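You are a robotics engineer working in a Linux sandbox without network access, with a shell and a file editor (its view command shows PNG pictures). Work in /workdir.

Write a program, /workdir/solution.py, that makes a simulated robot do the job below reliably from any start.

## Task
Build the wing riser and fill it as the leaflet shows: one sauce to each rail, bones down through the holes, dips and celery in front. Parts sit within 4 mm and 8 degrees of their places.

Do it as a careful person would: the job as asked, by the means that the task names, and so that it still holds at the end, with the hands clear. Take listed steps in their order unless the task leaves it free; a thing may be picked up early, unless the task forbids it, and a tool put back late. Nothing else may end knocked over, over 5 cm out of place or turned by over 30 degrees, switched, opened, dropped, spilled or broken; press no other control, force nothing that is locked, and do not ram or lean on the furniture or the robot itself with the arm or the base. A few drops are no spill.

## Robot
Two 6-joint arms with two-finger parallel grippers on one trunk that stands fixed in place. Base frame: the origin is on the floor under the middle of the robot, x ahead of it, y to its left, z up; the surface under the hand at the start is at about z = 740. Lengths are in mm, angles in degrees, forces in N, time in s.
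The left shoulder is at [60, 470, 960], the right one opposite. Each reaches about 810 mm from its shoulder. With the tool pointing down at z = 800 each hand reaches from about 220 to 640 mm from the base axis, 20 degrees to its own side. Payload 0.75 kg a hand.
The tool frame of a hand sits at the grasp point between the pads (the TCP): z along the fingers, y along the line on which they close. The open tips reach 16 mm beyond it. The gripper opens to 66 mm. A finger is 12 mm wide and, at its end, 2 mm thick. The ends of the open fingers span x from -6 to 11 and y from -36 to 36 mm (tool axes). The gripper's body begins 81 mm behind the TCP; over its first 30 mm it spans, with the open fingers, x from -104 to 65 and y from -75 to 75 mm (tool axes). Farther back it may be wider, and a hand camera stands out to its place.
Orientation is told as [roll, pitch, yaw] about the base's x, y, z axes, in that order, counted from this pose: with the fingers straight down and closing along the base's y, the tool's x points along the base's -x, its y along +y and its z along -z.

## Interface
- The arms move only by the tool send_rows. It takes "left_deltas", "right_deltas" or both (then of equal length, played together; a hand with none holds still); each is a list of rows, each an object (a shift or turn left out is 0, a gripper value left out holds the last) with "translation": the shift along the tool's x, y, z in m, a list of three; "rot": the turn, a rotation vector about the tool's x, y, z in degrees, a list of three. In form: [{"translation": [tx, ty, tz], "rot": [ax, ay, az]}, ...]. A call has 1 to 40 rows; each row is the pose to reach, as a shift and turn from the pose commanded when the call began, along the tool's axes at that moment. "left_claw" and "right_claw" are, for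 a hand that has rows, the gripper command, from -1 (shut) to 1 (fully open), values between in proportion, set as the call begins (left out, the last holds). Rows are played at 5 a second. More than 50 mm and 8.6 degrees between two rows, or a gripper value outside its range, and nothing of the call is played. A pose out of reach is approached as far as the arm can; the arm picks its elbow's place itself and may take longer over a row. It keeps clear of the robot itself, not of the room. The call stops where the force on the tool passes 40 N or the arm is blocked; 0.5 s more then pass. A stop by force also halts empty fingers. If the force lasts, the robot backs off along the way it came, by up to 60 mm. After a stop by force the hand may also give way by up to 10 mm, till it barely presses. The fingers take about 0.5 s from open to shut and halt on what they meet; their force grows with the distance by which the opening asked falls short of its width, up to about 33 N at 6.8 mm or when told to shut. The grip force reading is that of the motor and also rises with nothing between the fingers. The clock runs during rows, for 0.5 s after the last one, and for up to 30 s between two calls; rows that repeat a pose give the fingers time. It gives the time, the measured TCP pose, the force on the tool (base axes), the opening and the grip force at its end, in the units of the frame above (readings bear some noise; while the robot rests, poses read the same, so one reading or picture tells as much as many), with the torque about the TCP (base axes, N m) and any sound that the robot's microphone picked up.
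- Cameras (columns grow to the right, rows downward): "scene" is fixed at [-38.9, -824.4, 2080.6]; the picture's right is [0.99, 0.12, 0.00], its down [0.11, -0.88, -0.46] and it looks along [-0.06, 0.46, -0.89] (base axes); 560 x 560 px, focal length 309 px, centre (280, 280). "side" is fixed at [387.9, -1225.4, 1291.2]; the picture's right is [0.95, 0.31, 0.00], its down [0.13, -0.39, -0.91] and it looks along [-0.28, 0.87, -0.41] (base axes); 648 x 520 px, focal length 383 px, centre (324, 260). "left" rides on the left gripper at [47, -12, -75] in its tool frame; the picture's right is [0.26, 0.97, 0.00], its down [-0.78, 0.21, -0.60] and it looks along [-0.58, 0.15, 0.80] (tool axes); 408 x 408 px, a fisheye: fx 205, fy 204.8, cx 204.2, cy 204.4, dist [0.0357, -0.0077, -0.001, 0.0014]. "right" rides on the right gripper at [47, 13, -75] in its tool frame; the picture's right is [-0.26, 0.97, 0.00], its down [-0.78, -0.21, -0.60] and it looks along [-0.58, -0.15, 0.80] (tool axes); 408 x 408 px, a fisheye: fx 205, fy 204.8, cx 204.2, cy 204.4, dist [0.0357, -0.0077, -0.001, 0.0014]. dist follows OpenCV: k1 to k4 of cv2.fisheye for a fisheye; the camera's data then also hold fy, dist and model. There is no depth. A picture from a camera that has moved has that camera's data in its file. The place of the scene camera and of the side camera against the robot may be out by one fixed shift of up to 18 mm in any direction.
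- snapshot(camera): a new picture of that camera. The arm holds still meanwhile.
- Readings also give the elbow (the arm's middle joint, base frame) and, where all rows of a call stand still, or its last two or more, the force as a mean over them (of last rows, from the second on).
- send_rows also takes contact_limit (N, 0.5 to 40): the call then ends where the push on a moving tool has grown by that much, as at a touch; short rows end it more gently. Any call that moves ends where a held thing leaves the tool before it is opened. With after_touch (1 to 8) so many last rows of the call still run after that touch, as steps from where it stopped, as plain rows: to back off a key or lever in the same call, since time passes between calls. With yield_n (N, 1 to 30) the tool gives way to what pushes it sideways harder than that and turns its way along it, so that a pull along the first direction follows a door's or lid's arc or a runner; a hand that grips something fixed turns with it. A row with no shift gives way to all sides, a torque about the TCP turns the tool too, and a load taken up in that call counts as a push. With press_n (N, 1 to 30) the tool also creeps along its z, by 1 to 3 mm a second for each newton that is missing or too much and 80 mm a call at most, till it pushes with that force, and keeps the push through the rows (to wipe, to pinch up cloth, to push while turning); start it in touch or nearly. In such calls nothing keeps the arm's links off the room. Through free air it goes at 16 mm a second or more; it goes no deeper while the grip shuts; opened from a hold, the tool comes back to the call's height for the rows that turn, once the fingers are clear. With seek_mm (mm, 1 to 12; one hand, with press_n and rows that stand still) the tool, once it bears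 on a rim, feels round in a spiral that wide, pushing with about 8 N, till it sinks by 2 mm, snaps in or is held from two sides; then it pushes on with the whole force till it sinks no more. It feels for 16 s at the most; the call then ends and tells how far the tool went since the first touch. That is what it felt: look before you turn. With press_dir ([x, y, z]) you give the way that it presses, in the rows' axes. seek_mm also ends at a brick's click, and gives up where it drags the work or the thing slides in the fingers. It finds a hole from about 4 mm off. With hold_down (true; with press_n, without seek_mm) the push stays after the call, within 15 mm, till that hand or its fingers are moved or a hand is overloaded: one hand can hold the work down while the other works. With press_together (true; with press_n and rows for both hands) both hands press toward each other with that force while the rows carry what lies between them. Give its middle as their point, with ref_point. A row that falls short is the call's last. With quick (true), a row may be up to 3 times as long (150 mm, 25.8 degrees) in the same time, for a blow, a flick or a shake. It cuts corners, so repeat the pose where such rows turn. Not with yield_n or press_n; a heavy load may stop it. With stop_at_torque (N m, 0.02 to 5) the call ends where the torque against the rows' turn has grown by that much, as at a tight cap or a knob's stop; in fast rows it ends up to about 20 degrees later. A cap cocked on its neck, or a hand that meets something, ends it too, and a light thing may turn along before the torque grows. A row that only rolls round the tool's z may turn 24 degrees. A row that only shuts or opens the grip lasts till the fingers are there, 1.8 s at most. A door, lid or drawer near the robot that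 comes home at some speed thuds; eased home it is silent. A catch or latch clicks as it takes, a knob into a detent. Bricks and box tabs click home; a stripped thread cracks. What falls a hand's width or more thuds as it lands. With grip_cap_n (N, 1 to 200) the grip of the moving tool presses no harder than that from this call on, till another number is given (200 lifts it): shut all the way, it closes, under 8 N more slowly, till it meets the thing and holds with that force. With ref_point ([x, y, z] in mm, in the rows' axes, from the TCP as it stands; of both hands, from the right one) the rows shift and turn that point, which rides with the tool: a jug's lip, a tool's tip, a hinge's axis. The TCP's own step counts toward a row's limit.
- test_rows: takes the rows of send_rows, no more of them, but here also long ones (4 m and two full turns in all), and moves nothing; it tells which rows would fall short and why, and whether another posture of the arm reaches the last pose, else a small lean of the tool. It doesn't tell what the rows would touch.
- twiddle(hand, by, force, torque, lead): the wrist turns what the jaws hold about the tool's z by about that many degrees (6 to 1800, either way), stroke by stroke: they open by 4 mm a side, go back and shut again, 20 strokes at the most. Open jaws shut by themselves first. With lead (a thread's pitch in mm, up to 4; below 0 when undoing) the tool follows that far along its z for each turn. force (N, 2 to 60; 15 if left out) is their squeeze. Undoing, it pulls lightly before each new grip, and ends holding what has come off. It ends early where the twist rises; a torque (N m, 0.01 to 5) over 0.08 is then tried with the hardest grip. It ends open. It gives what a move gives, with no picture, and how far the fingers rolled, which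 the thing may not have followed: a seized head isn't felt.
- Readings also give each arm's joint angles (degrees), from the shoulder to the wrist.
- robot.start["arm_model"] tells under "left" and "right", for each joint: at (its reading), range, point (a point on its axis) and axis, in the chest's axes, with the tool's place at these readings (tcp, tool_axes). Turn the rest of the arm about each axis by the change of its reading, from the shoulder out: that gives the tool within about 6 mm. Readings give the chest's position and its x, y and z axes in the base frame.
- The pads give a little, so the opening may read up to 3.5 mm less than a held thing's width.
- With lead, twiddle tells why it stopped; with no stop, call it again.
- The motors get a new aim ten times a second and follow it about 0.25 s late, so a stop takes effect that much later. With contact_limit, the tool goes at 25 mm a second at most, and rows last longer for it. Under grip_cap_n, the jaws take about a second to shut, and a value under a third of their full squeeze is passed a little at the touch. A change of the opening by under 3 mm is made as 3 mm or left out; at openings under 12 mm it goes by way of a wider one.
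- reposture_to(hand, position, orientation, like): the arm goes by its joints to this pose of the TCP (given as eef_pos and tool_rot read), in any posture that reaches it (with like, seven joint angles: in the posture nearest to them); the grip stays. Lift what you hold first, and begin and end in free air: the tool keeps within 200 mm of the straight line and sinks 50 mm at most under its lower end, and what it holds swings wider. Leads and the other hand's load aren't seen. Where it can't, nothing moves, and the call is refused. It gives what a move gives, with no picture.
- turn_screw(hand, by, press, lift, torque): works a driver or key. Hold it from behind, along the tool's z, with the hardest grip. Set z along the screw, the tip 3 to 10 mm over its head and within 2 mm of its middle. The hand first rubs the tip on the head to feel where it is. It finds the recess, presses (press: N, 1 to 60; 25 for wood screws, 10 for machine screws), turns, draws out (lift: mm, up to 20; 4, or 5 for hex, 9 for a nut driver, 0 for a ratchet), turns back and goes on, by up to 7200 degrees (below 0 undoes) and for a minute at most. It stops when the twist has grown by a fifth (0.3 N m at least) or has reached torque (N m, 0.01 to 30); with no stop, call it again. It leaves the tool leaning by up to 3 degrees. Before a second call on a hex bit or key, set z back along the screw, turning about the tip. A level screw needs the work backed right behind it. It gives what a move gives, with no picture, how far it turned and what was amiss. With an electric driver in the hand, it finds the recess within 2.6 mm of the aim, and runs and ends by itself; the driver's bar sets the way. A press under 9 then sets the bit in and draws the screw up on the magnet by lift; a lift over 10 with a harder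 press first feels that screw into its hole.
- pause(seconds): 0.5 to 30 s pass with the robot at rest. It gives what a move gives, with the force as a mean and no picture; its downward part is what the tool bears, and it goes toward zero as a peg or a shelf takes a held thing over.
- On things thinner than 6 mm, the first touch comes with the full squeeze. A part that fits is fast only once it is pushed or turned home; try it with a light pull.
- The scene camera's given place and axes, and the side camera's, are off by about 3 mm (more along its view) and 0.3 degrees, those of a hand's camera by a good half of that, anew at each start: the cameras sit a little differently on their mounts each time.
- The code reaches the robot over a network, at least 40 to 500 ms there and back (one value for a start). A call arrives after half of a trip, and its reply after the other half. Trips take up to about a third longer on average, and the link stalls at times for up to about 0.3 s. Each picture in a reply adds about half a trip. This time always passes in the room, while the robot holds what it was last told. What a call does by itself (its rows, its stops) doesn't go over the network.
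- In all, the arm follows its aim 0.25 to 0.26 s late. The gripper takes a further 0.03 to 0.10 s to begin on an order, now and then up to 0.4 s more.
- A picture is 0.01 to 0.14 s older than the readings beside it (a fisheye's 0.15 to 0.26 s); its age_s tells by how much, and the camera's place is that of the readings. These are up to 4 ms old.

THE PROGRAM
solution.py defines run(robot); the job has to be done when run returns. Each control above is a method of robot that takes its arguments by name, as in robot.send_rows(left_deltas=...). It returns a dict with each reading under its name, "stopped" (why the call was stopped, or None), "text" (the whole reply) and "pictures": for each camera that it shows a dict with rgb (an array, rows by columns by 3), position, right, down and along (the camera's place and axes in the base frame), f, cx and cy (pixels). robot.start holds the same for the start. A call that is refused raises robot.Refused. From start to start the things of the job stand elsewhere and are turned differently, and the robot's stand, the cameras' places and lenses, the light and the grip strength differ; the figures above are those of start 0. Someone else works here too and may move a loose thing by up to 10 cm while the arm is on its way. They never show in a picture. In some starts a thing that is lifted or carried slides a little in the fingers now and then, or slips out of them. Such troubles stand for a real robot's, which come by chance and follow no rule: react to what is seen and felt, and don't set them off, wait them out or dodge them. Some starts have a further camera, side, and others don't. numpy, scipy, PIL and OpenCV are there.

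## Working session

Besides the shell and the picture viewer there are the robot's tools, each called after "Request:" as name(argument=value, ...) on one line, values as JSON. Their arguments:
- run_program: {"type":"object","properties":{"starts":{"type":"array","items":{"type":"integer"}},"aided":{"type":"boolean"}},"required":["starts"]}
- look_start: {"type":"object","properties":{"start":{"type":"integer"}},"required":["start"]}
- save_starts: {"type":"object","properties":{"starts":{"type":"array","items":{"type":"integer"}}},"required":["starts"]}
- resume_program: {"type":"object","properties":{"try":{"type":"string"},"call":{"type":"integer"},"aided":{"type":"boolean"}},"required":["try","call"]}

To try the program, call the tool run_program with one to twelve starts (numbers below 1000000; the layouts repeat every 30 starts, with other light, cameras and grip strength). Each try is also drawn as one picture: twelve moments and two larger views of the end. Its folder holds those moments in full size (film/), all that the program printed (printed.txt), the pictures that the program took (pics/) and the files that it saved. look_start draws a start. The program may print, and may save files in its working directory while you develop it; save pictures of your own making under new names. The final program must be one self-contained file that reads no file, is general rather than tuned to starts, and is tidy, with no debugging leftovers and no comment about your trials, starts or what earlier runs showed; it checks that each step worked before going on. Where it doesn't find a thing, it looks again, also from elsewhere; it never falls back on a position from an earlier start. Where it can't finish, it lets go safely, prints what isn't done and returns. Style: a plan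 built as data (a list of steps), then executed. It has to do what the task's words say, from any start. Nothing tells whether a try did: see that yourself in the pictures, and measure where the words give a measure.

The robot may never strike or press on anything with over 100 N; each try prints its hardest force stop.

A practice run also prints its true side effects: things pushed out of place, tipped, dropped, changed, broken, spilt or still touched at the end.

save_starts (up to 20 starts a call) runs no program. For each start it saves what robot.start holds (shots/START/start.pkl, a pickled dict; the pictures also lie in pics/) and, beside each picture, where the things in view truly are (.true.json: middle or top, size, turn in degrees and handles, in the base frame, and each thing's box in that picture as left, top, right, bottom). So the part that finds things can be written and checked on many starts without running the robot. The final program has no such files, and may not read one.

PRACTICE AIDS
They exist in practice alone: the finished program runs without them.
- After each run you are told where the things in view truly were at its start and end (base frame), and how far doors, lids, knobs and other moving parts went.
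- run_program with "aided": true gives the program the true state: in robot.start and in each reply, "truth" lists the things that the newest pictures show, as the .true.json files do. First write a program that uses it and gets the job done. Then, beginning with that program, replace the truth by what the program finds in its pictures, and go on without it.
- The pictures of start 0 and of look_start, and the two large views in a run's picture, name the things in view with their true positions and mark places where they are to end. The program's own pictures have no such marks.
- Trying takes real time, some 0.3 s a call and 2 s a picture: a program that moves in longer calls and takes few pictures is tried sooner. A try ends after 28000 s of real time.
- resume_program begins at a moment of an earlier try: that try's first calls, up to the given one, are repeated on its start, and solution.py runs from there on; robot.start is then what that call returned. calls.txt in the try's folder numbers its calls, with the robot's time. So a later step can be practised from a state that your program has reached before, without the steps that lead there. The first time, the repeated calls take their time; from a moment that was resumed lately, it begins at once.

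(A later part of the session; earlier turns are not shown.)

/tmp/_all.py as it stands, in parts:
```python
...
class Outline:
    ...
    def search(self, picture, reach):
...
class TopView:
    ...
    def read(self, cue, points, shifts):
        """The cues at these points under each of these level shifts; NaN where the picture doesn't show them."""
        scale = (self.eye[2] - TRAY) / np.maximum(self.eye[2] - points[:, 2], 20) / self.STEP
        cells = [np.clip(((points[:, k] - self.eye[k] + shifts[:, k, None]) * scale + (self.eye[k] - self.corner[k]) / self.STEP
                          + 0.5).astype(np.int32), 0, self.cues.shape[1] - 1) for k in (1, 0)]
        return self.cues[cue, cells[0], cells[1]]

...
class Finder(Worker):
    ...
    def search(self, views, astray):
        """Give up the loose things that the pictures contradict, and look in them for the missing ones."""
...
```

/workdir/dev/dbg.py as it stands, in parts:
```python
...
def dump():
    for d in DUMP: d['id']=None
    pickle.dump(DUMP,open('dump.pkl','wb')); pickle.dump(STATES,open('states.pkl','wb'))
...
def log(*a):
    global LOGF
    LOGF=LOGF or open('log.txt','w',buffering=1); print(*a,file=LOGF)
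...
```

View /tmp/v.png

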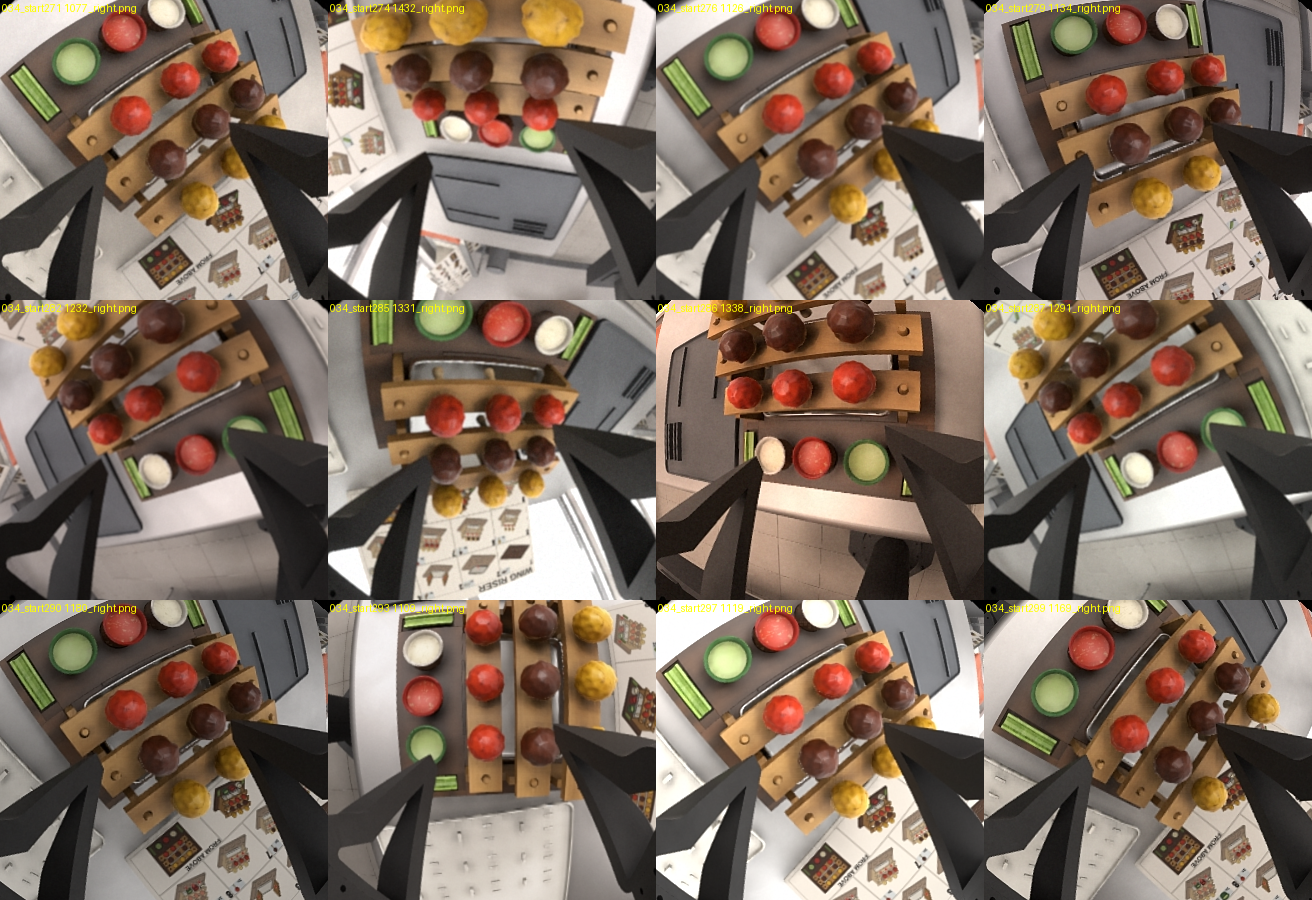

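```bash
cd /workdir && cat > /tmp/tol.py <<'E'
import pickle,sys,glob,numpy as np
np.set_printoptions(precision=1,suppress=True,linewidth=200)
for r in sorted(sum((glob.glob('/workdir/runs/%s*'%a) for a in sys.argv[1:]),[])):
    try: D=pickle.load(open(r+'/dump.pkl','rb'))
    except Exception as e: print(r,e); continue
    last={}
    T=None
    for d in D[-4:]:
        t=d['truth']; t=t['things'] if isinstance(t,dict) else t
        if T is None or len(t)>=len(T): T=t
    if r==sorted(glob.glob('/workdir/runs/%s*'%sys.argv[1]))[0]: print(T[0].keys(), T[5])
    b=[t for t in T if 'board' in t['name']][0]; a=np.radians(b['yaw']+90); R=np.array([[np.cos(a),np.sin(a)],[-np.sin(a),np.cos(a)]])
    out=[]
    for t in T:
        if t is b: continue
        p=R@(np.array(t['centre'])-b['centre'])[:2]; z=t['centre'][2]
        if 'pan' in t['name']: n=(40,0,768)
        elif 'side' in t['name']: n=(40,98*np.sign(p[1]),806)
        else:
            k=round((p[0]-40)/46); n=(40+46*k,58*round(p[1]/58) if 'lolli' in t['name'] else 0,(837 if 'lolli' in t['name'] else 835)+20*k)
        out.append((t['name'].split()[-1][:3],np.linalg.norm(np.r_[p,z]-n),t['tilt']))
    print(r[-12:],len(T),' '.join('%s %.1f/%.0f'%o for o in out))
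E
python3 /tmp/tol.py 034 031
```

```text
031_start181 16 pan 1.2/0 sid 0.8/0 sid 0.8/0 rai 0.1/0 lol 1.1/2 lol 2.0/10 lol 1.0/2 rai 1.2/0 lol 1.2/0 lol 3.0/12 lol 1.2/2 rai 0.5/0 lol 0.5/3 lol 0.5/4 lol 0.5/1
031_start182 16 pan 0.7/0 sid 1.0/0 sid 1.0/0 rai 0.1/0 lol 1.5/6 lol 0.1/4 lol 0.1/2 rai 0.3/0 lol 0.3/2 lol 0.3/2 lol 0.3/2 rai 1.1/0 lol 2.1/3 lol 1.1/2 lol 2.1/4
031_start183 16 pan 1.0/0 sid 1.0/0 sid 1.0/0 rai 1.0/0 lol 1.0/2 lol 1.0/1 lol 0.0/2 rai 1.0/0 lol 1.0/2 lol 0.0/3 lol 1.0/2 rai 1.4/0 lol 1.0/2 lol 0.0/9 lol 1.0/8
031_start190 16 pan 1.0/0 sid 0.0/0 sid 0.0/0 rai 1.0/0 lol 1.0/1 lol 2.0/1 lol 1.0/3 rai 1.0/0 lol 2.0/2 lol 2.0/4 lol 1.0/2 rai 0.0/0 lol 1.0/3 lol 2.2/12 lol 0.0/2
031_start192 16 pan 0.6/0 sid 0.8/0 sid 0.6/0 rai 1.0/0 lol 1.6/4 lol 2.0/1 lol 1.0/3 rai 1.5/0 lol 2.0/1 lol 2.1/2 lol 2.1/5 rai 1.1/0 lol 1.0/7 lol 3.1/13 lol 1.0/5
031_start197 16 pan 1.9/0 sid 0.9/0 sid 0.8/0 rai 0.2/0 lol 2.2/11 lol 0.2/2 lol 0.8/2 rai 1.1/0 lol 0.4/4 lol 0.6/2 lol 2.6/13 rai 0.4/0 lol 1.0/9 lol 0.1/4 lol 1.1/1
031_start200 16 pan 0.1/0 sid 0.2/0 sid 1.1/0 rai 1.1/0 lol 1.1/2 lol 2.1/1 lol 2.4/7 rai 0.1/0 lol 1.0/5 lol 0.1/1 lol 0.1/3 rai 1.9/0 lol 1.8/3 lol 1.9/2 lol 1.9/2
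031_start209 16 pan 1.2/0 sid 0.4/0 sid 0.8/0 rai 319.5/0 lol 63.1/85 lol 100.9/85 lol 34.0/85 rai 323.8/0 lol 101.1/85 lol 32.1/85 lol 62.3/85 rai 329.5/0 lol 30.2/85 lol 63.9/85 lol 101.3/85
031_start218 16 pan 1.1/0 sid 0.6/0 sid 0.7/0 rai 1.0/0 lol 2.1/12 lol 2.1/2 lol 1.0/2 rai 1.1/0 lol 1.7/2 lol 1.1/4 lol 1.1/2 rai 0.1/0 lol 0.0/2 lol 1.0/5 lol 2.2/13
031_start225 16 pan 0.7/0 sid 0.4/0 sid 0.4/0 rai 1.5/0 lol 2.0/5 lol 0.1/5 lol 2.3/3 rai 1.6/0 lol 5.6/6 lol 2.5/4 lol 1.6/1 rai 1.1/0 lol 2.1/4 lol 1.1/0 lol 1.1/1
031_start226 16 pan 0.0/0 sid 1.0/0 sid 0.0/0 rai 1.0/0 lol 1.0/3 lol 1.0/2 lol 1.0/9 rai 0.0/0 lol 1.0/2 lol 0.0/3 lol 0.0/2 rai 1.4/0 lol 2.2/10 lol 2.0/8 lol 1.0/8
031_start244 16 pan 0.3/0 sid 1.7/0 sid 0.8/0 rai 2.2/0 lol 1.0/6 lol 2.2/1 lol 2.2/6 rai 1.1/0 lol 2.1/4 lol 1.0/1 lol 2.0/2 rai 1.8/0 lol 1.8/0 lol 1.8/1 lol 0.5/7
dict_keys(['name', 'centre', 'size', 'yaw', 'tilt', 'foot_top_z']) {'name': 'buffalo chicken lollipop', 'centre': [502.0, -34.0, 817.0], 'size': [35.0, 35.0, 83.0], 'yaw': -85.0, 'tilt': 4, 'foot_top_z': [774.0, 860.0]}
034_start271 16 pan 2.0/0 sid 1.3/0 sid 0.4/0 rai 1.0/0 lol 1.0/4 lol 1.0/1 lol 1.0/2 rai 1.2/0 lol 2.1/1 lol 1.2/1 lol 1.2/2 rai 1.1/0 lol 0.5/4 lol 1.1/3 lol 0.5/9
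034_start274 16 pan 1.4/0 sid 1.0/0 sid 1.4/0 rai 1.4/0 lol 2.2/4 lol 1.4/2 lol 1.4/3 rai 1.4/0 lol 1.0/4 lol 1.4/1 lol 0.0/3 rai 0.0/0 lol 0.0/0 lol 1.0/5 lol 1.0/1
034_start276 16 pan 0.0/0 sid 1.0/0 sid 1.0/0 rai 0.0/0 lol 1.0/3 lol 0.0/1 lol 1.4/1 rai 0.0/0 lol 0.0/1 lol 1.0/4 lol 0.0/1 rai 1.0/0 lol 3.0/12 lol 1.0/2 lol 1.4/3
034_start279 16 pan 1.1/0 sid 0.9/0 sid 1.5/0 rai 1.0/0 lol 1.0/3 lol 1.0/2 lol 3.2/11 rai 2.0/0 lol 3.0/4 lol 2.1/2 lol 2.0/2 rai 1.4/0 lol 1.4/3 lol 1.4/3 lol 1.0/1
034_start282 16 pan 0.6/0 sid 0.8/0 sid 0.8/0 rai 1.6/0 lol 1.6/1 lol 1.2/5 lol 1.0/4 rai 2.3/0 lol 1.2/1 lol 1.1/1 lol 1.1/4 rai 1.2/0 lol 2.3/1 lol 1.5/0 lol 2.2/4
034_start285 16 pan 2.1/0 sid 1.0/0 sid 0.7/0 rai 0.9/0 lol 2.0/11 lol 1.5/13 lol 2.2/12 rai 0.3/0 lol 1.7/11 lol 1.6/12 lol 0.3/2 rai 0.5/0 lol 1.1/2 lol 1.1/5 lol 2.5/9
034_start286 16 pan 1.0/0 sid 1.0/0 sid 1.0/0 rai 0.0/0 lol 1.4/10 lol 0.0/1 lol 0.0/0 rai 2.2/0 lol 1.4/4 lol 1.4/6 lol 1.4/1 rai 1.4/0 lol 2.8/10 lol 1.4/2 lol 2.2/7
034_start287 16 pan 1.4/0 sid 0.6/0 sid 1.7/0 rai 1.0/0 lol 2.0/4 lol 1.3/4 lol 2.0/4 rai 0.1/0 lol 0.4/3 lol 1.2/2 lol 1.9/10 rai 0.4/0 lol 1.0/4 lol 1.4/9 lol 0.1/3
034_start290 16 pan 0.4/0 sid 0.6/0 sid 0.8/0 rai 1.0/0 lol 1.0/2 lol 1.0/0 lol 1.0/2 rai 1.2/0 lol 1.2/2 lol 0.6/2 lol 1.2/1 rai 1.5/0 lol 1.0/2 lol 1.5/2 lol 2.9/8
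034_start293 16 pan 1.4/0 sid 1.0/0 sid 0.0/0 rai 1.0/0 lol 1.0/1 lol 1.0/4 lol 2.2/1 rai 1.0/0 lol 2.0/3 lol 2.2/6 lol 2.0/3 rai 1.0/0 lol 0.0/3 lol 0.0/4 lol 2.2/9
034_start297 16 pan 1.2/0 sid 0.4/0 sid 0.8/0 rai 1.0/0 lol 1.0/2 lol 0.1/1 lol 2.3/3 rai 1.1/0 lol 2.0/5 lol 1.0/2 lol 1.1/2 rai 0.5/0 lol 0.5/2 lol 0.5/2 lol 0.5/0
034_start299 16 pan 1.1/0 sid 0.6/0 sid 0.6/0 rai 1.2/0 lol 1.6/2 lol 1.6/1 lol 1.2/2 rai 1.5/0 lol 1.6/8 lol 0.4/2 lol 0.4/1 rai 0.4/0 lol 1.0/5 lol 1.5/1 lol 2.3/5
```

```bash
cd /workdir && cat src/e_kinds.py; grep -n -i -E "lollipop|MEAT|BONE|HOLE" src/b_shapes.py
```

```text
# ---------------------------------------------------------------- how each kind of part is handled

Grip = namedtuple("Grip", "pose width opening cost")


def grips(point, closing, width, gap, leans, cost=0.0, touch=(0, 0, 6), lean_cost=0.3):
    """Grips that close along one line and lean about it; `touch` is where the point lies in the tool's frame."""
    down = unit(np.cross(closing, np.cross(closing, Z)))
    for lean, flip in itertools.product(leans, (1, -1)):
        tool = frame(rot(closing * lean) @ down, flip * closing, point) @ pose(-np.array(touch))
        yield Grip(tool, width, min(width + 2 * gap, OPEN), cost + lean_cost * (lean / 60) ** 2)


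def pan_grips():
    for touch, extra in ((13.5 * Z, 0), (15.5 * Z, 0.8)):
        for along in (-30, -15, 0, 15, 30):
            yield from grips((-62.5, along, 8), X, 3, 8, range(-60, 61, 10), cost=extra + (along / 40) ** 2, touch=touch)
        yield from grips((0, -82.5, 8), Y, 3, 8, range(-60, 61, 10), cost=extra + 1, touch=touch)


def side_grips():
    """By its faces, or across its top step if it lies flat."""
    spots = [(x, STEP_TOPS[int((x + 69) // STEP_RUN)] - 20) for x in (-54, -36, -10, 10, 36, 54)]
    for x, z in spots + [(-50, 25), (50, 30), (50, 55)]:
        yield from grips((x, 0, z), Y, 9, 8, range(-180, 180, 12), cost=((x - 8) / 90) ** 2, lean_cost=0.05)
    for leans in (range(50, 131, 10), range(-130, -49, 10)):
        yield from grips((STEP_RUN, 0, 92), X, STEP_RUN, 5, leans, cost=4, touch=(3.5, 0, 13.5), lean_cost=0)


def rail_grips():
    """By its edges, more lightly if it lies on a flat top, or aslant from a lower edge to an upper one, which reaches farther."""
    for y in range(-75, 76, 15):
        yield from grips((0, y, 5), X, 36, 5, range(-72, 73, 6), cost=(y / 80) ** 2, touch=8 * Z)
    for y in range(-60, 61, 30):
        yield from grips((0, y, 5), X, 36, 5, range(-40, 41, 10), cost=1.5 + (y / 80) ** 2, touch=(3.5, 0, 13.5))
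    for y, (slant, extra) in itertools.product(range(-45, 46, 15), ((15, 1), (21, 2.5))):
        yield from grips((0, y, 5), rot(Y * slant) @ X, 37.3, 4.5, range(-48, 49, 6), cost=extra + (y / 80) ** 2, touch=(3.5, 0, 12))


def lollipop_grips():
    """By the meat, or aslant across it, which reaches farther; on the thin bone the first touch would be too hard."""
    yield from grips((0, 0, 0), Y, 2 * MEAT_RADIUS, 6, range(30, 131, 6), lean_cost=0)
    for slant, extra in ((-24, 3), (-12, 1.2), (12, 1.2), (24, 3)):
        yield from grips((0, 0, 0), rot(X * slant) @ Y, 2 * MEAT_RADIUS, 6, range(112, 141, 7), cost=extra, lean_cost=0, touch=8 * Z)


def cup_grips():
    yield from grips((0, 0, 24), Y, 48.8, 6, range(0, 71, 7), touch=4 * Z, lean_cost=1.5)


def celery_grips():
    """By its sides, more lightly if it lies in a pocket."""
    for x in (-25, -18, -9, 0, 9, 18, 25):
        yield from grips((x, 0, 7), Y, 18, 5, range(-96, 97, 4), cost=(x / 35) ** 2, touch=12 * Z)
    for x in (-18, 0, 18):
        yield from grips((x, 0, 8), Y, 18, 5, range(-40, 41, 10), cost=3 + (x / 35) ** 2, touch=(3.5, 0, 15))


# turns: how many turns about z leave it the same; squeeze: grip force; lift: how far it rises to come free;
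# feet: its points that enter its place first; entry: how far over its place it is lined up; play: how closely;
# drop: how far over its place it is let go, where the fingers would catch; tilts: turns from which it settles there by itself.
Kind = namedtuple("Kind", "shape grips turns squeeze lift feet entry play drop tilts", defaults=[0, ()])
KINDS = {
    "pan": Kind(pan_shape, list(pan_grips()), 2, 40, 30, [(x, y, 0) for x, y in rectangle(60, 80)], 10, 1.1),
    "side": Kind(side_shape, list(side_grips()), 1, 40, 25, [(x, 0, 0) for x in (-66, -25, 25, 66)], GROOVE_DEPTH + 4, 0.7),
    "rail": Kind(rail_shape, list(rail_grips()), 2, 40, 25, [(0, y, 0) for y in (-98, -50, 50, 98)], PEG_HEIGHT + 4, 1.2,
                 tilts=[Y * a for a in (-6, -3, 3, 6)]),
    "lollipop": Kind(lollipop_shape, list(lollipop_grips()), 36, 4.5, 35, [(0, 0, -BONE_END)], BONE_END - MEAT_SEAT + 5, 1.3),
    "cup": Kind(cup_shape, list(cup_grips()), 36, 10, 25, [(x, y, 0) for x, y in rectangle(15, 15)], POCKET_DEPTH + 5, 1.1),
    "celery": Kind(celery_shape, list(celery_grips()), 2, 6, 25, [(x, 0, 0) for x in (-30, 30)], POCKET_DEPTH + 4, 1.2,
                   drop=POCKET_DEPTH + 4, tilts=[X * a for a in (-18, -12, -6, 6, 12, 18)]),
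}
FOOD = ("lollipop", "cup", "celery")


def symmetries(kind):
    count = KINDS[kind].turns
    return np.array([pose(turn=Z * 360 * k / count) for k in range(count)])


def is_held(grip, opening):
    """Whether the fingers stand as far apart as they do with the part between them."""
    return max(grip.width - 6.5, 0.7) < opening < grip.width + 4.5


def lift_of(thing):
    """How far a part has to rise to come free: of the tray, or of the board if it has been put there."""
    kind = KINDS[thing.kind]
    return kind.lift if thing.origin is None else max(kind.lift, kind.entry + 5)


def held_grip(thing):
    return thing.grip._replace(pose=inverse(thing.local), cost=0)


3:CUES = ("walnut", "wood", "light", "yellow", "brown", "red", "bone", "green", "pale", "any")
55:    def round_hole(self, centre, radius, count):
59:    def square_hole(self, x0, x1, y0, y1, z):
106:# under the middle of the part, but a lollipop's is in its meat, with the bone along -z.
111:RAIL_THICKNESS, HOLE_PITCH = 10.0, 58.0
113:MEAT_RADIUS, MEAT_SEAT, BONE_END = 17.3, 20.7, 64.3
122:        s.square_hole(RISER_X - 69.7, RISER_X + 69.7, side * GROOVE_Y - 5.35, side * GROOVE_Y + 5.35, 0)
123:        s.square_hole(FRONT_X - 37.2, FRONT_X + 37.2, side * CELERY_Y - 11.65, side * CELERY_Y + 11.65, 0)
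125:        s.round_hole(np.array([FRONT_X, k * POCKET_PITCH, 0]), 22.7, 28)
150:        s.round_hole(np.array([0, k * HOLE_PITCH, RAIL_THICKNESS]), 7.7, 16)
152:        s.round_hole(np.array([0, k * GROOVE_Y, RAIL_THICKNESS]), 4.75, 12)
155:        s.solid((-18, k * 7.7, 0), (18, k * (HOLE_PITCH - 7.7), RAIL_THICKNESS))
156:        s.solid((-18, k * (HOLE_PITCH + 7.7), 0), (18, k * 113, RAIL_THICKNESS))
174:def lollipop_shape(colour):
176:    s.lathe(np.zeros(3), [(5, -23), (10, -18.5), (13.5, -13.5), (16, -8), (MEAT_RADIUS, 0), (16.4, 6.5), (14, 11.5),
178:    s.lathe(np.zeros(3), [(0, -BONE_END), (4.3, -63.7), (5.3, -60), (5.1, -56), (4.2, -51), (4.3, -25)], "bone", around=16)
179:    s.solid((-MEAT_RADIUS, -MEAT_RADIUS, -22), (MEAT_RADIUS, MEAT_RADIUS, 20), BALL)
180:    s.solid((-4.6, -4.6, -BONE_END), (4.6, 4.6, -18), DRUM)
209:    """What a lollipop lies on, in a frame on the tray under its meat, with the bone along -x."""
285:# The trays and the rests on them, from the counter under the middle rail and under the middle piece of meat.
288:    "lollipop": [(tray_shape(bearers=False), pose((-21, -52, 0)))]
```

```bash
cd /workdir && cat > /tmp/lt.py <<'E'
import pickle,sys,glob,re,numpy as np
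np.set_printoptions(precision=1,suppress=True,linewidth=200)
TH=float(sys.argv[1])
for r in sorted(sum((glob.glob('/workdir/runs/%s*'%a) for a in sys.argv[2:]),[])):
    D=pickle.load(open(r+'/dump.pkl','rb'))
    L=open(r+'/log.txt').read().split('\n')
    tl=lambda d:(d['truth']['things'] if isinstance(d['truth'],dict) else d['truth'])
    T=max((tl(d) for d in D[-4:][::-1]),key=len)
    for t in T:
        if 'lolli' not in t['name'] or t['tilt']<TH or t['tilt']>30: continue
        hist=[]
        for i,d in enumerate(D):
            for u in tl(d):
                if u['name']==t['name'] and np.linalg.norm((np.array(u['centre'])-t['centre'])[:2])<15 and -5<u['centre'][2]-t['centre'][2]<70:
                    h=(round(u['centre'][2]-t['centre'][2]),u['tilt'])
                    if not hist or hist[-1][1:]!=h: hist.append((i,*h))
        i0=hist[0][0]
        put=[l for l in L if ' put ' in l and int(re.search(r' p(\d+)',l).group(1))<=i0+1][-1]
        print(r[-8:],t['name'][:4],put.split('put')[1],' '.join('p%d:%+d/%d'%h for h in hist[-9:]))
E
python3 /tmp/lt.py 8 034 031
```

```text
start181 buff  l cost 0.0 tilt 0 p322:+58/2 p324:+53/1 p326:+49/0 p328:+50/0 p330:+39/0 p332:+26/1 p334:+13/0 p336:+2/3 p338:+0/10
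start181 barb  r cost 0.0 tilt 0 p298:+60/1 p300:+52/1 p302:+39/1 p304:+26/1 p306:+12/1 p308:+2/1 p310:+0/12
start183 lemo  r cost 0.0 tilt 0 p188:+59/1 p190:+48/0 p192:+51/0 p194:+41/0 p196:+20/1 p198:+13/0 p200:+0/1 p202:+0/9
start183 lemo  l cost 0.0 tilt 0 p216:+50/1 p218:+41/1 p220:+27/1 p222:+13/2 p223:+12/2 p224:-1/6 p226:+0/6 p246:+0/7 p432:+0/8
start190 lemo  r cost 0.0 tilt 0 p128:+52/1 p130:+48/0 p132:+36/0 p134:+25/0 p135:+24/0 p136:+11/1 p138:+2/2 p139:+1/3 p140:+0/12
start192 lemo  l cost 0.0 tilt 0 p179:+52/1 p180:+46/1 p182:+49/1 p184:+38/1 p185:+37/1 p186:+26/1 p188:+12/1 p190:+2/1 p192:+0/13
start197 buff  r cost 1.2 tilt 0 p330:+58/2 p332:+56/1 p334:+51/1 p336:+50/0 p338:+38/0 p340:+25/0 p342:+12/1 p344:+2/2 p346:+0/11
start197 barb  l cost 0.6 tilt 0 p252:+63/22 p264:+60/0 p266:+51/0 p268:+41/0 p270:+27/1 p272:+12/1 p274:+2/1 p276:+0/12 p380:+0/13
start197 lemo  r cost 0.0 tilt 0 p152:+64/1 p154:+51/0 p156:+47/1 p158:+39/0 p160:+24/0 p162:+11/0 p164:+2/1 p166:+0/9
start218 buff  r cost 0.0 tilt 0 p290:+59/2 p292:+52/1 p294:+43/1 p296:+53/1 p298:+37/1 p300:+21/1 p302:+10/1 p304:+2/2 p306:+0/12
start218 lemo  l cost 0.0 tilt 0 p206:+63/3 p207:+62/3 p208:+49/3 p210:+39/3 p212:+15/3 p214:+8/2 p216:+2/2 p218:+0/13
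start226 buff  r cost 0.0 tilt 0 p390:+57/1 p392:+49/1 p394:+38/1 p396:+20/0 p398:+12/1 p400:+0/2 p402:+0/10 p480:+0/9
start226 lemo  r cost 2.1 tilt 0 p248:+58/1 p250:+47/1 p252:+40/1 p254:+26/1 p256:+9/1 p258:+2/1 p260:+0/8 p267:+0/9 p384:+0/10
start226 lemo  l cost 0.0 tilt 0 p276:+52/0 p278:+41/0 p279:+40/0 p280:+25/0 p281:+25/1 p282:+12/1 p284:-1/6 p286:+0/7 p480:+0/8
start226 lemo  l cost 0.0 tilt 0 p298:+64/3 p300:+53/2 p302:+39/2 p304:+26/2 p306:+13/2 p308:+1/7 p310:+0/9 p334:+0/8
start271 lemo  l cost 0.0 tilt 0 p156:+64/1 p158:+46/1 p160:+47/1 p162:+39/0 p164:+28/0 p166:+13/0 p168:+2/0 p170:+0/10 p232:+0/9
start276 lemo  r cost 0.0 tilt 0 p152:+69/2 p154:+49/1 p156:+40/1 p158:+27/0 p160:+12/0 p162:+2/0 p164:+0/12
start279 buff  r cost 0.0 tilt 0 p298:+60/0 p300:+51/0 p302:+37/1 p304:+25/1 p306:+11/0 p307:+10/0 p308:+1/6 p310:+0/11
start285 buff  l cost 0.0 tilt 0 p320:+59/1 p322:+51/0 p324:+39/1 p326:+25/1 p327:+24/1 p328:+13/2 p330:+1/5 p332:+0/11
start285 buff  l cost 0.0 tilt 0 p348:+48/1 p350:+39/1 p352:+27/1 p354:+14/1 p356:+2/1 p358:+2/2 p385:+2/3 p406:+2/4 p420:+0/13
start285 buff  r cost 0.0 tilt 0 p295:+59/3 p296:+54/1 p298:+49/1 p300:+38/1 p302:+26/1 p304:+11/0 p306:+1/5 p307:+1/6 p308:+0/12
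start285 barb  l cost 0.0 tilt 0 p274:+63/3 p276:+50/3 p278:+48/2 p280:+38/3 p282:+23/3 p284:+14/3 p286:+2/3 p288:+0/12 p420:+0/11
start285 barb  r cost 0.1 tilt 0 p226:+52/1 p227:+51/1 p228:+48/1 p230:+40/1 p231:+39/1 p232:+26/1 p234:+6/3 p236:+1/4 p238:+0/12
start285 lemo  l cost 0.0 tilt 0 p206:+65/3 p208:+48/3 p210:+40/3 p212:+22/3 p214:+15/2 p216:+2/1 p218:+0/11 p308:+0/10 p420:+0/9
start286 buff  l cost 0.0 tilt 0 p324:+59/1 p326:+53/1 p328:+38/1 p330:+26/1 p332:+12/1 p334:+2/1 p336:+0/10
start286 lemo  r cost 2.2 tilt 0 p162:+65/1 p164:+53/1 p166:+38/0 p168:+24/0 p170:+12/0 p172:+2/2 p174:+0/12 p290:+0/11 p420:+0/10
start287 barb  l cost 0.0 tilt 0 p260:+24/1 p262:+50/0 p263:+51/0 p264:+52/1 p266:+38/1 p268:+24/0 p270:+13/0 p272:+2/0 p274:+0/10
start287 lemo  l cost 0.0 tilt 0 p184:+49/0 p185:+48/0 p186:+41/0 p187:+40/0 p188:+27/0 p190:+8/1 p192:+1/0 p194:+0/8 p407:+0/9
start290 lemo  l cost 0.0 tilt 0 p214:+46/1 p216:+50/1 p218:+39/1 p220:+25/1 p222:+13/1 p224:+0/1 p226:+0/6 p244:+0/7 p410:+0/8
start293 lemo  r cost 0.0 tilt 0 p140:+68/1 p142:+50/0 p144:+40/1 p146:+28/0 p148:+11/1 p150:+2/1 p152:+0/11 p170:+0/10 p338:+0/9
start299 barb  l cost 0.0 tilt 0 p244:+63/1 p245:+52/1 p247:+51/0 p249:+37/0 p251:+25/0 p253:+12/0 p254:+11/0 p255:+1/6 p257:+0/8
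```

```bash
cd /workdir && cat > /tmp/lo.py <<'E'
import pickle,sys,glob,re,numpy as np
np.set_printoptions(precision=1,suppress=True,linewidth=200)
rows=[]
for r in sorted(sum((glob.glob('/workdir/runs/%s*'%a) for a in sys.argv[1:]),[])):
    D=pickle.load(open(r+'/dump.pkl','rb'))
    L=open(r+'/log.txt').read().split('\n')
    tl=lambda d:(d['truth']['things'] if isinstance(d['truth'],dict) else d['truth'])
    step=None;prev=None
    for l in L:
        if 'STEP' in l: step=l.split('STEP')[1].split()
        if 'DOWN' in l: prev=l
        if ' free off' in l and step[1]=='lollipop' and prev:
            p0=int(re.search(r' p(\d+)',prev).group(1)); p1=int(re.search(r' p(\d+)',l).group(1))
            v=[np.array(x.split(),float) for x in re.findall(r'\[([^\]]*)\]',prev)]; w=[np.array(x.split(),float) for x in re.findall(r'\[([^\]]*)\]',l)]
            def find(ds):
                best=None
                for d in ds:
                    T=tl(d)
                    for t in T:
                        if 'lolli' in t['name'] and t['centre'][2]>810:
                            yield t,T
            before=list(find(D[p0-2:p0])); after=list(find(D[p1-2:p1]))
            earlier={tuple(t['centre']) for t,_ in find(D[p0-8:p0-2])}
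            new=[(t,T) for t,T in before if all(np.linalg.norm(np.array(t['centre'])-e)>5 for e in earlier)]
            if not new: continue
            t,T=new[-1]; u=min((u for u,_ in after),key=lambda u:np.linalg.norm(np.array(u['centre'])-t['centre']))
            rail=min((x for _,TT in before for x in TT if 'rail' in x['name']),key=lambda x:abs(x['centre'][2]-u['centre'][2]))
            a=np.radians(rail['yaw']); ax=np.array([np.cos(a),np.sin(a),0])
            hole=min((np.array(rail['centre'])+k*58*ax+[0,0,2] for k in(-1,0,1)),key=lambda h:np.linalg.norm(h-u['centre']))
            tool=D[p0-2]['camera']@np.linalg.inv(D[p0-2]['mount'])
            rows.append(dict(run=r[-12:],p=p0,hand=D[p0-2]['hand'],true=np.array(t['centre'])-hole,tilt0=t['tilt'],end=np.array(u['centre'])-hole,tilt=u['tilt'],est=v[0],rot=v[1],F=v[2],est1=w[0],rot1=w[1],y=tool[:3,1],z=tool[:3,2]))
pickle.dump(rows,open('/tmp/rows.pkl','wb'))
print(len(rows))
import collections
for key,f in (('true z',lambda r:round(r['true'][2])),('true xy',lambda r:round(np.hypot(*r['true'][:2])*2)/2),('est xy',lambda r:round(np.hypot(*r['est'][:2])*2)/2),('est z',lambda r:round(r['est'][2]))):
    g=collections.defaultdict(list)
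    for r in rows: g[f(r)].append(r['tilt'])
    print(key)
    for k in sorted(g): print('  ',k,len(g[k]),'mean %.1f'%np.mean(g[k]),'>=8: %d'%sum(np.array(g[k])>=8))
for r in rows:
    if r['tilt']>=8: print(r['run'],r['p'],r['hand'][0],'true',r['true'],r['tilt0'],'est',r['est'],'->',r['end'],r['tilt'],'est1',r['est1'],'rot %.0f'%np.hypot(*r['rot1'][:2]),'y',r['y'])
E
python3 /tmp/lo.py 034 031
```

```text
207
true z
   -1 8 mean 3.0 >=8: 0
   0 147 mean 1.9 >=8: 3
   1 29 mean 5.2 >=8: 8
   2 23 mean 9.3 >=8: 17
true xy
   0.0 57 mean 1.6 >=8: 0
   1.0 72 mean 2.1 >=8: 2
   1.5 36 mean 2.8 >=8: 2
   2.0 8 mean 6.0 >=8: 2
   3.0 21 mean 7.0 >=8: 11
   3.5 5 mean 10.0 >=8: 4
   4.0 5 mean 10.8 >=8: 5
   4.5 2 mean 12.0 >=8: 2
   5.5 1 mean 3.0 >=8: 0
est xy
   0.0 13 mean 1.5 >=8: 0
   0.5 75 mean 2.0 >=8: 2
   1.0 59 mean 2.2 >=8: 1
   1.5 18 mean 3.0 >=8: 3
   2.0 10 mean 6.2 >=8: 4
   2.5 16 mean 7.2 >=8: 7
   3.0 9 mean 9.1 >=8: 6
   3.5 1 mean 10.0 >=8: 1
   4.0 4 mean 6.2 >=8: 2
   4.5 2 mean 11.0 >=8: 2
est z
   -2 6 mean 1.0 >=8: 0
   -1 40 mean 2.2 >=8: 2
   0 116 mean 2.3 >=8: 5
   1 26 mean 5.2 >=8: 7
   2 18 mean 9.3 >=8: 13
   3 1 mean 11.0 >=8: 1
031_start181 310 r true [3. 1. 2.] 1 est [2.5 0.4 1.3] -> [ 2. -0.  0.] 12 est1 [-1.3 -0.6 -0.2] rot 2 y [-0.  1. -0.]
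031_start181 338 l true [-3. -1.  2.] 3 est [-2.4 -1.1  0.3] -> [-2. -1.  0.] 10 est1 [1.2 1.5 0.4] rot 2 y [ 0.6  0.8 -0. ]
031_start183 202 r true [ 0. -1.  0.] 1 est [-0.5 -0.4 -0.1] -> [-1.  1.  0.] 9 est1 [-0.9 -1.6 -0.1] rot 1 y [-0.2  1.  -0. ]
031_start190 140 r true [-2.  1.  1.] 3 est [-1.5  1.4  1.8] -> [-1.  1.  0.] 12 est1 [ 1.5 -1.6 -0.5] rot 1 y [-0.4  0.9  0. ]
031_start192 192 l true [4. 1. 2.] 1 est [2.4 1.1 1.6] -> [2. 1. 0.] 13 est1 [-3.4 -0.6 -0. ] rot 3 y [ 0.8  0.6 -0. ]
031_start197 166 r true [-1.  3.  2.] 1 est [-2.3  1.7  1.6] -> [-1.  1.  0.] 9 est1 [ 0.3 -1.7 -0.3] rot 1 y [-0.9  0.5  0. ]
031_start197 276 l true [3. 2. 2.] 1 est [2.1 1.9 0.7] -> [2. 2. 0.] 12 est1 [-2.3 -2.2 -0.4] rot 2 y [ 0.3  0.9 -0.4]
031_start197 346 r true [0. 4. 2.] 2 est [-0.2  2.9  2.3] -> [0. 2. 0.] 11 est1 [ 0.6 -1.9 -0.3] rot 1 y [-0.2  1.   0. ]
031_start200 340 r true [-1.  -1.1  0. ] 8 est [ 1.3 -0.3 -0.9] -> [-1.  -1.1  0. ] 8 est1 [ 0.7  0.2 -1.1] rot 3 y [-0.1  1.  -0. ]
031_start218 218 l true [3. 3. 2.] 2 est [1.4 2.  2. ] -> [ 2. -4.  0.] 13 est1 [-2.8  1.5 -1. ] rot 1 y [-0.1 -1.   0. ]
031_start218 306 r true [-2. -2.  2.] 2 est [-0.4 -2.5  1.7] -> [ 0. -2.  0.] 12 est1 [ 0.3  2.1 -1.4] rot 1 y [-0.  1. -0.]
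031_start226 260 r true [ 1. -4.  2.] 1 est [ 1.9 -3.3  2.1] -> [ -1. -10.   0.] 8 est1 [-0.5  1.7 -2.1] rot 1 y [-0.5  0.9  0. ]
031_start226 310 l true [1. 3. 1.] 7 est [ 2.1 -0.1  1.1] -> [-0.  1.  0.] 9 est1 [-0.8 -1.8 -0.8] rot 5 y [-0.9 -0.4 -0. ]
031_start226 402 r true [1. 0. 0.] 2 est [-0.5 -0.1 -0.1] -> [0. 1. 0.] 10 est1 [-0.9 -1.2 -0.8] rot 2 y [-0.4  0.9 -0. ]
034_start271 170 l true [3. 0. 2.] 0 est [2.4 0.5 2.4] -> [2. 0. 0.] 10 est1 [-2.4  0.2 -0.5] rot 2 y [-0.9 -0.4 -0. ]
034_start276 164 r true [0. 3. 2.] 0 est [-1.1  2.8  1.3] -> [0. 2. 0.] 12 est1 [-0.8 -2.3 -0.8] rot 1 y [-0.  1. -0.]
034_start279 310 r true [-3.  2.  1.] 6 est [-0.5  1.7  0.6] -> [-2. -0.  0.] 11 est1 [ 0.8 -1.7 -1.6] rot 2 y [-0.2  1.  -0. ]
034_start285 218 l true [3. 2. 2.] 1 est [3.  3.2 2.3] -> [2. 1. 0.] 11 est1 [-1.7 -0.7 -0.3] rot 1 y [-1.  -0.2 -0. ]
034_start285 238 r true [-1.  3.  1.] 4 est [-2.4  1.4  1.3] -> [-1.  2.  0.] 12 est1 [ 0.5 -1.4 -0.8] rot 1 y [-0.4  0.9  0. ]
034_start285 288 l true [-3. -3.  2.] 3 est [-2.5 -2.9  1.7] -> [-1. -1.  0.] 12 est1 [ 0.7  2.1 -1.1] rot 1 y [ 0. -1.  0.]
034_start285 308 r true [-3.  1.  1.] 6 est [-0.8  0.  -0.6] -> [-3. -0.  0.] 12 est1 [ 2.3 -0.6 -2. ] rot 6 y [-0.4  0.9 -0. ]
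034_start285 332 l true [-3. -1.  1.] 5 est [-1.1 -1.1  0.3] -> [-2.  1.  0.] 11 est1 [ 1.7 -0.7  0.4] rot 1 y [-0.2 -1.  -0. ]
034_start286 174 r true [-1.  2.  2.] 2 est [-1.   1.6  2.1] -> [ 1. -2.  0.] 12 est1 [-2.2  0.7  0.2] rot 3 y [-0.8  0.6  0. ]
034_start286 336 l true [4. 1. 2.] 1 est [3.2 1.1 1.8] -> [2. 1. 0.] 10 est1 [-2.4 -0.8  0.2] rot 1 y [-0.2 -1.  -0. ]
034_start287 194 l true [-1. -1.  1.] 0 est [-1.6 -1.6  0.3] -> [-1.  0.  0.] 8 est1 [ 0.4  0.1 -0.3] rot 6 y [0.3 1.  0. ]
034_start287 274 l true [2. 3. 2.] 0 est [1.8 2.2 1.5] -> [1. 1. 0.] 10 est1 [-1.2 -1.9 -0.6] rot 1 y [0.6 0.8 0. ]
034_start293 152 r true [-2.  4.  2.] 1 est [-3.3  3.2  2.6] -> [0. 1. 0.] 11 est1 [-1.3 -3.1  0.5] rot 1 y [ 0.4 -0.9 -0. ]
034_start299 257 l true [0. 3. 1.] 6 est [1.3 0.9 1.2] -> [0. 2. 0.] 8 est1 [-0.4 -1.9  0.2] rot 2 y [0.8 0.6 0. ]
```

```bash
cd /workdir && cat src/g_rig.py
```

```text
# ---------------------------------------------------------------- driving the arms

COMMAND_LOW = np.array([-174, -100, 15, -174, 4, -174.0])
COMMAND_HIGH = np.array([174, 69.5, 170, 174, 125, 174.0])
SERVO_SAG = np.array([1.2, 0.5, 0.55, 0.4])
SERVO_FRICTION = np.array([0.22, 0.75, 0.45, 0.2, 0.15, 0.3])
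MOST_BIAS = np.array([0.7, 1.4, 1.7, 1.0, 1.0, 1.2])
LEVERS = np.array([12, 12, 8, 3.5, 3.5, 1])
ROWS_A_CALL, UNCAPPED = 23, 200
# An upward force beyond what the joints' friction shows in free air.
TOUCH = 6.5


class Trouble(Exception):
    """A step has not worked out."""


def read_tool(reply, hand):
    turn = Rotation.from_euler("xyz", reply[hand + "_tool_rot"], degrees=True).as_matrix()
    return pose(reply[hand + "_eef_pos"], turn @ FINGERS_DOWN)


def read_camera(data):
    u, _, v = np.linalg.svd(np.c_[data["right"], data["down"], data["along"]])
    return pose(data["position"], u @ v)


def subdivide(hand, start, goals, pace):
    """Joint angles from the start through the goals, so that the tool goes `pace` mm a row at most."""
    rows = [start]
    for goal in goals:
        for count in itertools.count(1):
            line = np.linspace(rows[-1], goal, count + 1)
            tools = [forward(hand, q)[0] for q in line]
            steps = np.array([twist_of(inverse(a) @ b) for a, b in zip(tools, tools[1:])])
            if (np.linalg.norm(steps[:, :3], axis=1).max() < 7.5 and np.linalg.norm(steps[:, 3:], axis=1).max() < pace
                    and np.abs(line[1] - line[0]).max() < 9):
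                break
        rows += list(line[1:])
    return rows[1:]


class Rig:
    """Sends joint paths to the robot, making up for sag and friction, and feeds its readings to the filter."""

    def __init__(self, robot):
        self.robot, self.reply = robot, robot.start
        pictures = robot.start["pictures"]
        self.world = World({hand: inverse(read_tool(self.reply, hand)) @ read_camera(pictures[hand]) for hand in SIDE},
                           {hand: solve(hand, read_tool(self.reply, hand)) for hand in SIDE})
        self.greys = {hand: grey_point(pictures[hand]["rgb"]) for hand in SIDE}
        self.command, self.way = {}, {hand: np.zeros(6) for hand in SIDE}
        self.bias = {hand: np.zeros((2, 6)) for hand in SIDE}
        for hand in SIDE:
            self.anchor(hand)

    def note(self, reply):
        self.reply = reply
        for hand in SIDE:
            q = solve(hand, read_tool(reply, hand))
            if np.isnan(q).any() or np.abs(q - np.delete(reply[hand + "_joint angles"], 2)).max() > 3:
                q = np.delete(reply[hand + "_joint angles"], 2)
            if np.abs(q - self.world.joints[hand]).max() > 0:
                self.world.moved(hand, q)
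            self.world.widths[hand] = reply[hand + "_gripper_width"]

    def lag(self, hand, q, way):
        """How far the joints come to rest from their command after turning this way."""
        learnt = np.where(way > 0, self.bias[hand][1], self.bias[hand][0])
        return World.bending(hand, q) @ SERVO_SAG - way * SERVO_FRICTION + learnt

    def anchor(self, hand):
        """Give the arm a command that is known, and that leaves it where it is."""
        q = self.world.joints[hand]
        self.way[hand] = np.zeros(6)
        self.command[hand] = np.clip(q - self.lag(hand, q, self.way[hand]), COMMAND_LOW, COMMAND_HIGH)
        tool = forward(hand, self.command[hand])[0]
        turn = Rotation.from_matrix(tool[:3, :3] @ FINGERS_DOWN).as_euler("xyz", degrees=True)
        try:
            self.note(self.robot.reposture_to(hand=hand, position=tool[:3, 3].tolist(), orientation=turn.tolist(),
                                              like=np.insert(self.command[hand], 2, 0).tolist()))
        except self.robot.Refused:
            pass

    def deltas(self, hand, commands):
        back, turn, rows = inverse(forward(hand, self.command[hand])[0]), np.zeros(3), []
        for q in commands:
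            twist = twist_of(back @ forward(hand, q)[0])
            turn = min(twist[:3], twist[:3] - 360 * unit(twist[:3]), key=lambda other: np.linalg.norm(other - turn))
            rows.append({"translation": (twist[3:] / 1000).tolist(), "rot": turn.tolist()})
        return {hand + "_deltas": rows}

    def can_follow(self, hand, goals):
        rows = subdivide(hand, self.command[hand], np.clip(goals, COMMAND_LOW, COMMAND_HIGH), 42)
        return "short" not in self.robot.test_rows(**self.deltas(hand, rows[::-(len(rows) // 40 + 1)][::-1]))["text"]

    def send(self, hand, commands, **options):
        for first in range(0, len(commands), ROWS_A_CALL):
            rows = commands[first:first + ROWS_A_CALL]
            try:
                self.note(self.robot.send_rows(**self.deltas(hand, rows), **options))
            except self.robot.Refused as refusal:
                raise Trouble(f"the {hand} arm refuses: {refusal}")
            self.command[hand] = rows[-1]
            stopped = self.reply["stopped"]
            if stopped or "short" in self.reply["text"]:
                self.anchor(hand)
                if stopped or np.abs(self.world.joints[hand] - rows[-1]) @ LEVERS > 50:
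                    raise Trouble(f"the {hand} arm was stopped: {stopped or 'it fell short'}")

    def follow(self, hand, goals, pace=40.0, free=True):
        """Go through these joint readings; moves through free air also teach the lag."""
        start = last = self.world.joints[hand]
        way, lag, commands = self.way[hand], start - self.command[hand], []
        for goal in goals:
            turning = np.abs(goal - last) * LEVERS > 0.25
            new_way = np.where(turning, np.sign(goal - last), way)
            usual = self.lag(hand, goal, new_way)
            onward = (new_way == way) & (np.abs(goal - last) < 1)
            lag = np.where(turning, np.where(onward, (lag + usual) / 2, usual), lag)
            if np.abs(new_way - way).max() > 0 and np.abs(goal - last) @ LEVERS > 25:
                commands.append(last + (goal - last) * 0.02 - self.lag(hand, last, new_way))
            commands.append(goal - lag)
            way, last = new_way, goal
        self.play(hand, commands, pace)
        self.way[hand] = way
        self.learn(hand, 0.25 * free * (np.abs(last - start) > 0.15))

    def play(self, hand, commands, pace):
        rows = subdivide(hand, self.command[hand], np.clip(commands, COMMAND_LOW, COMMAND_HIGH), pace)
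        self.send(hand, rows + rows[-1:])

    def learn(self, hand, gain):
        """Take in how far the joints have missed in free air, as far as that shows at the tool."""
        q, way = self.world.joints[hand], self.way[hand]
        tool, axes, points = forward(hand, q)
        slope = np.c_[4 * axes, np.cross(axes, tool[:3, 3] - points) * RAD]
        miss = np.linalg.solve(slope @ slope.T + np.eye(6) / 2, slope @ slope.T @ (q - self.command[hand] - self.lag(hand, q, way)))
        self.bias[hand][(way > 0).astype(int), np.arange(6)] += gain * np.clip(miss, -1, 1) * (not self.touches(hand))
        self.bias[hand] = np.clip(self.bias[hand], -MOST_BIAS, MOST_BIAS)

    def touches(self, hand):
        return self.reply[hand + "_ft_force"][2] > TOUCH

    def run_in(self, hand, goal, onward):
        """Go back and come to these joint readings, with each joint turning the way that it will go on from there."""
        way = self.way[hand] = np.where(np.abs(onward) * LEVERS > 1, np.sign(onward), np.where(self.way[hand] < 0, -1, 1))
        back = goal - onward - 0.25 * way
        self.play(hand, [back - self.lag(hand, back, -way)] * 2 + [q - self.lag(hand, q, way) for q in (back, goal)], 8)
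        self.learn(hand, 0.7)

    def run_on(self, hand, goals):
        """Go on from a run-in, with the friction as it is."""
        self.play(hand, [q - self.lag(hand, q, self.way[hand]) for q in goals], 4)

    def feel_down(self, hand):
        """Let a part that bears on the rim of its place feel its way in."""
        down = -forward(hand, self.command[hand])[0][2, :3]
        self.note(self.robot.send_rows(**self.deltas(hand, [self.command[hand]] * 2), press_n=6, press_dir=down.tolist(), seek_mm=6))
        self.anchor(hand)

    def set_fingers(self, hand, opening, squeeze=UNCAPPED):
        claw = float(np.clip(2 * opening / OPEN - 1, -1, 1))
        self.send(hand, [self.command[hand]] * 2, **{hand + "_claw": claw}, grip_cap_n=squeeze)
        for _ in range(4):
            before = self.world.widths[hand]
            if abs(before - opening) < 1.5 and squeeze == UNCAPPED:
                break
            self.send(hand, [self.command[hand]] * 2)
            if abs(self.world.widths[hand] - before) < 0.4:
                break

    def picture(self, hand):
        data = self.robot.snapshot(camera=hand)["pictures"][hand]
        return Picture(data, self.greys[hand], self.world.mount(hand), self.world.widths[hand])
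```

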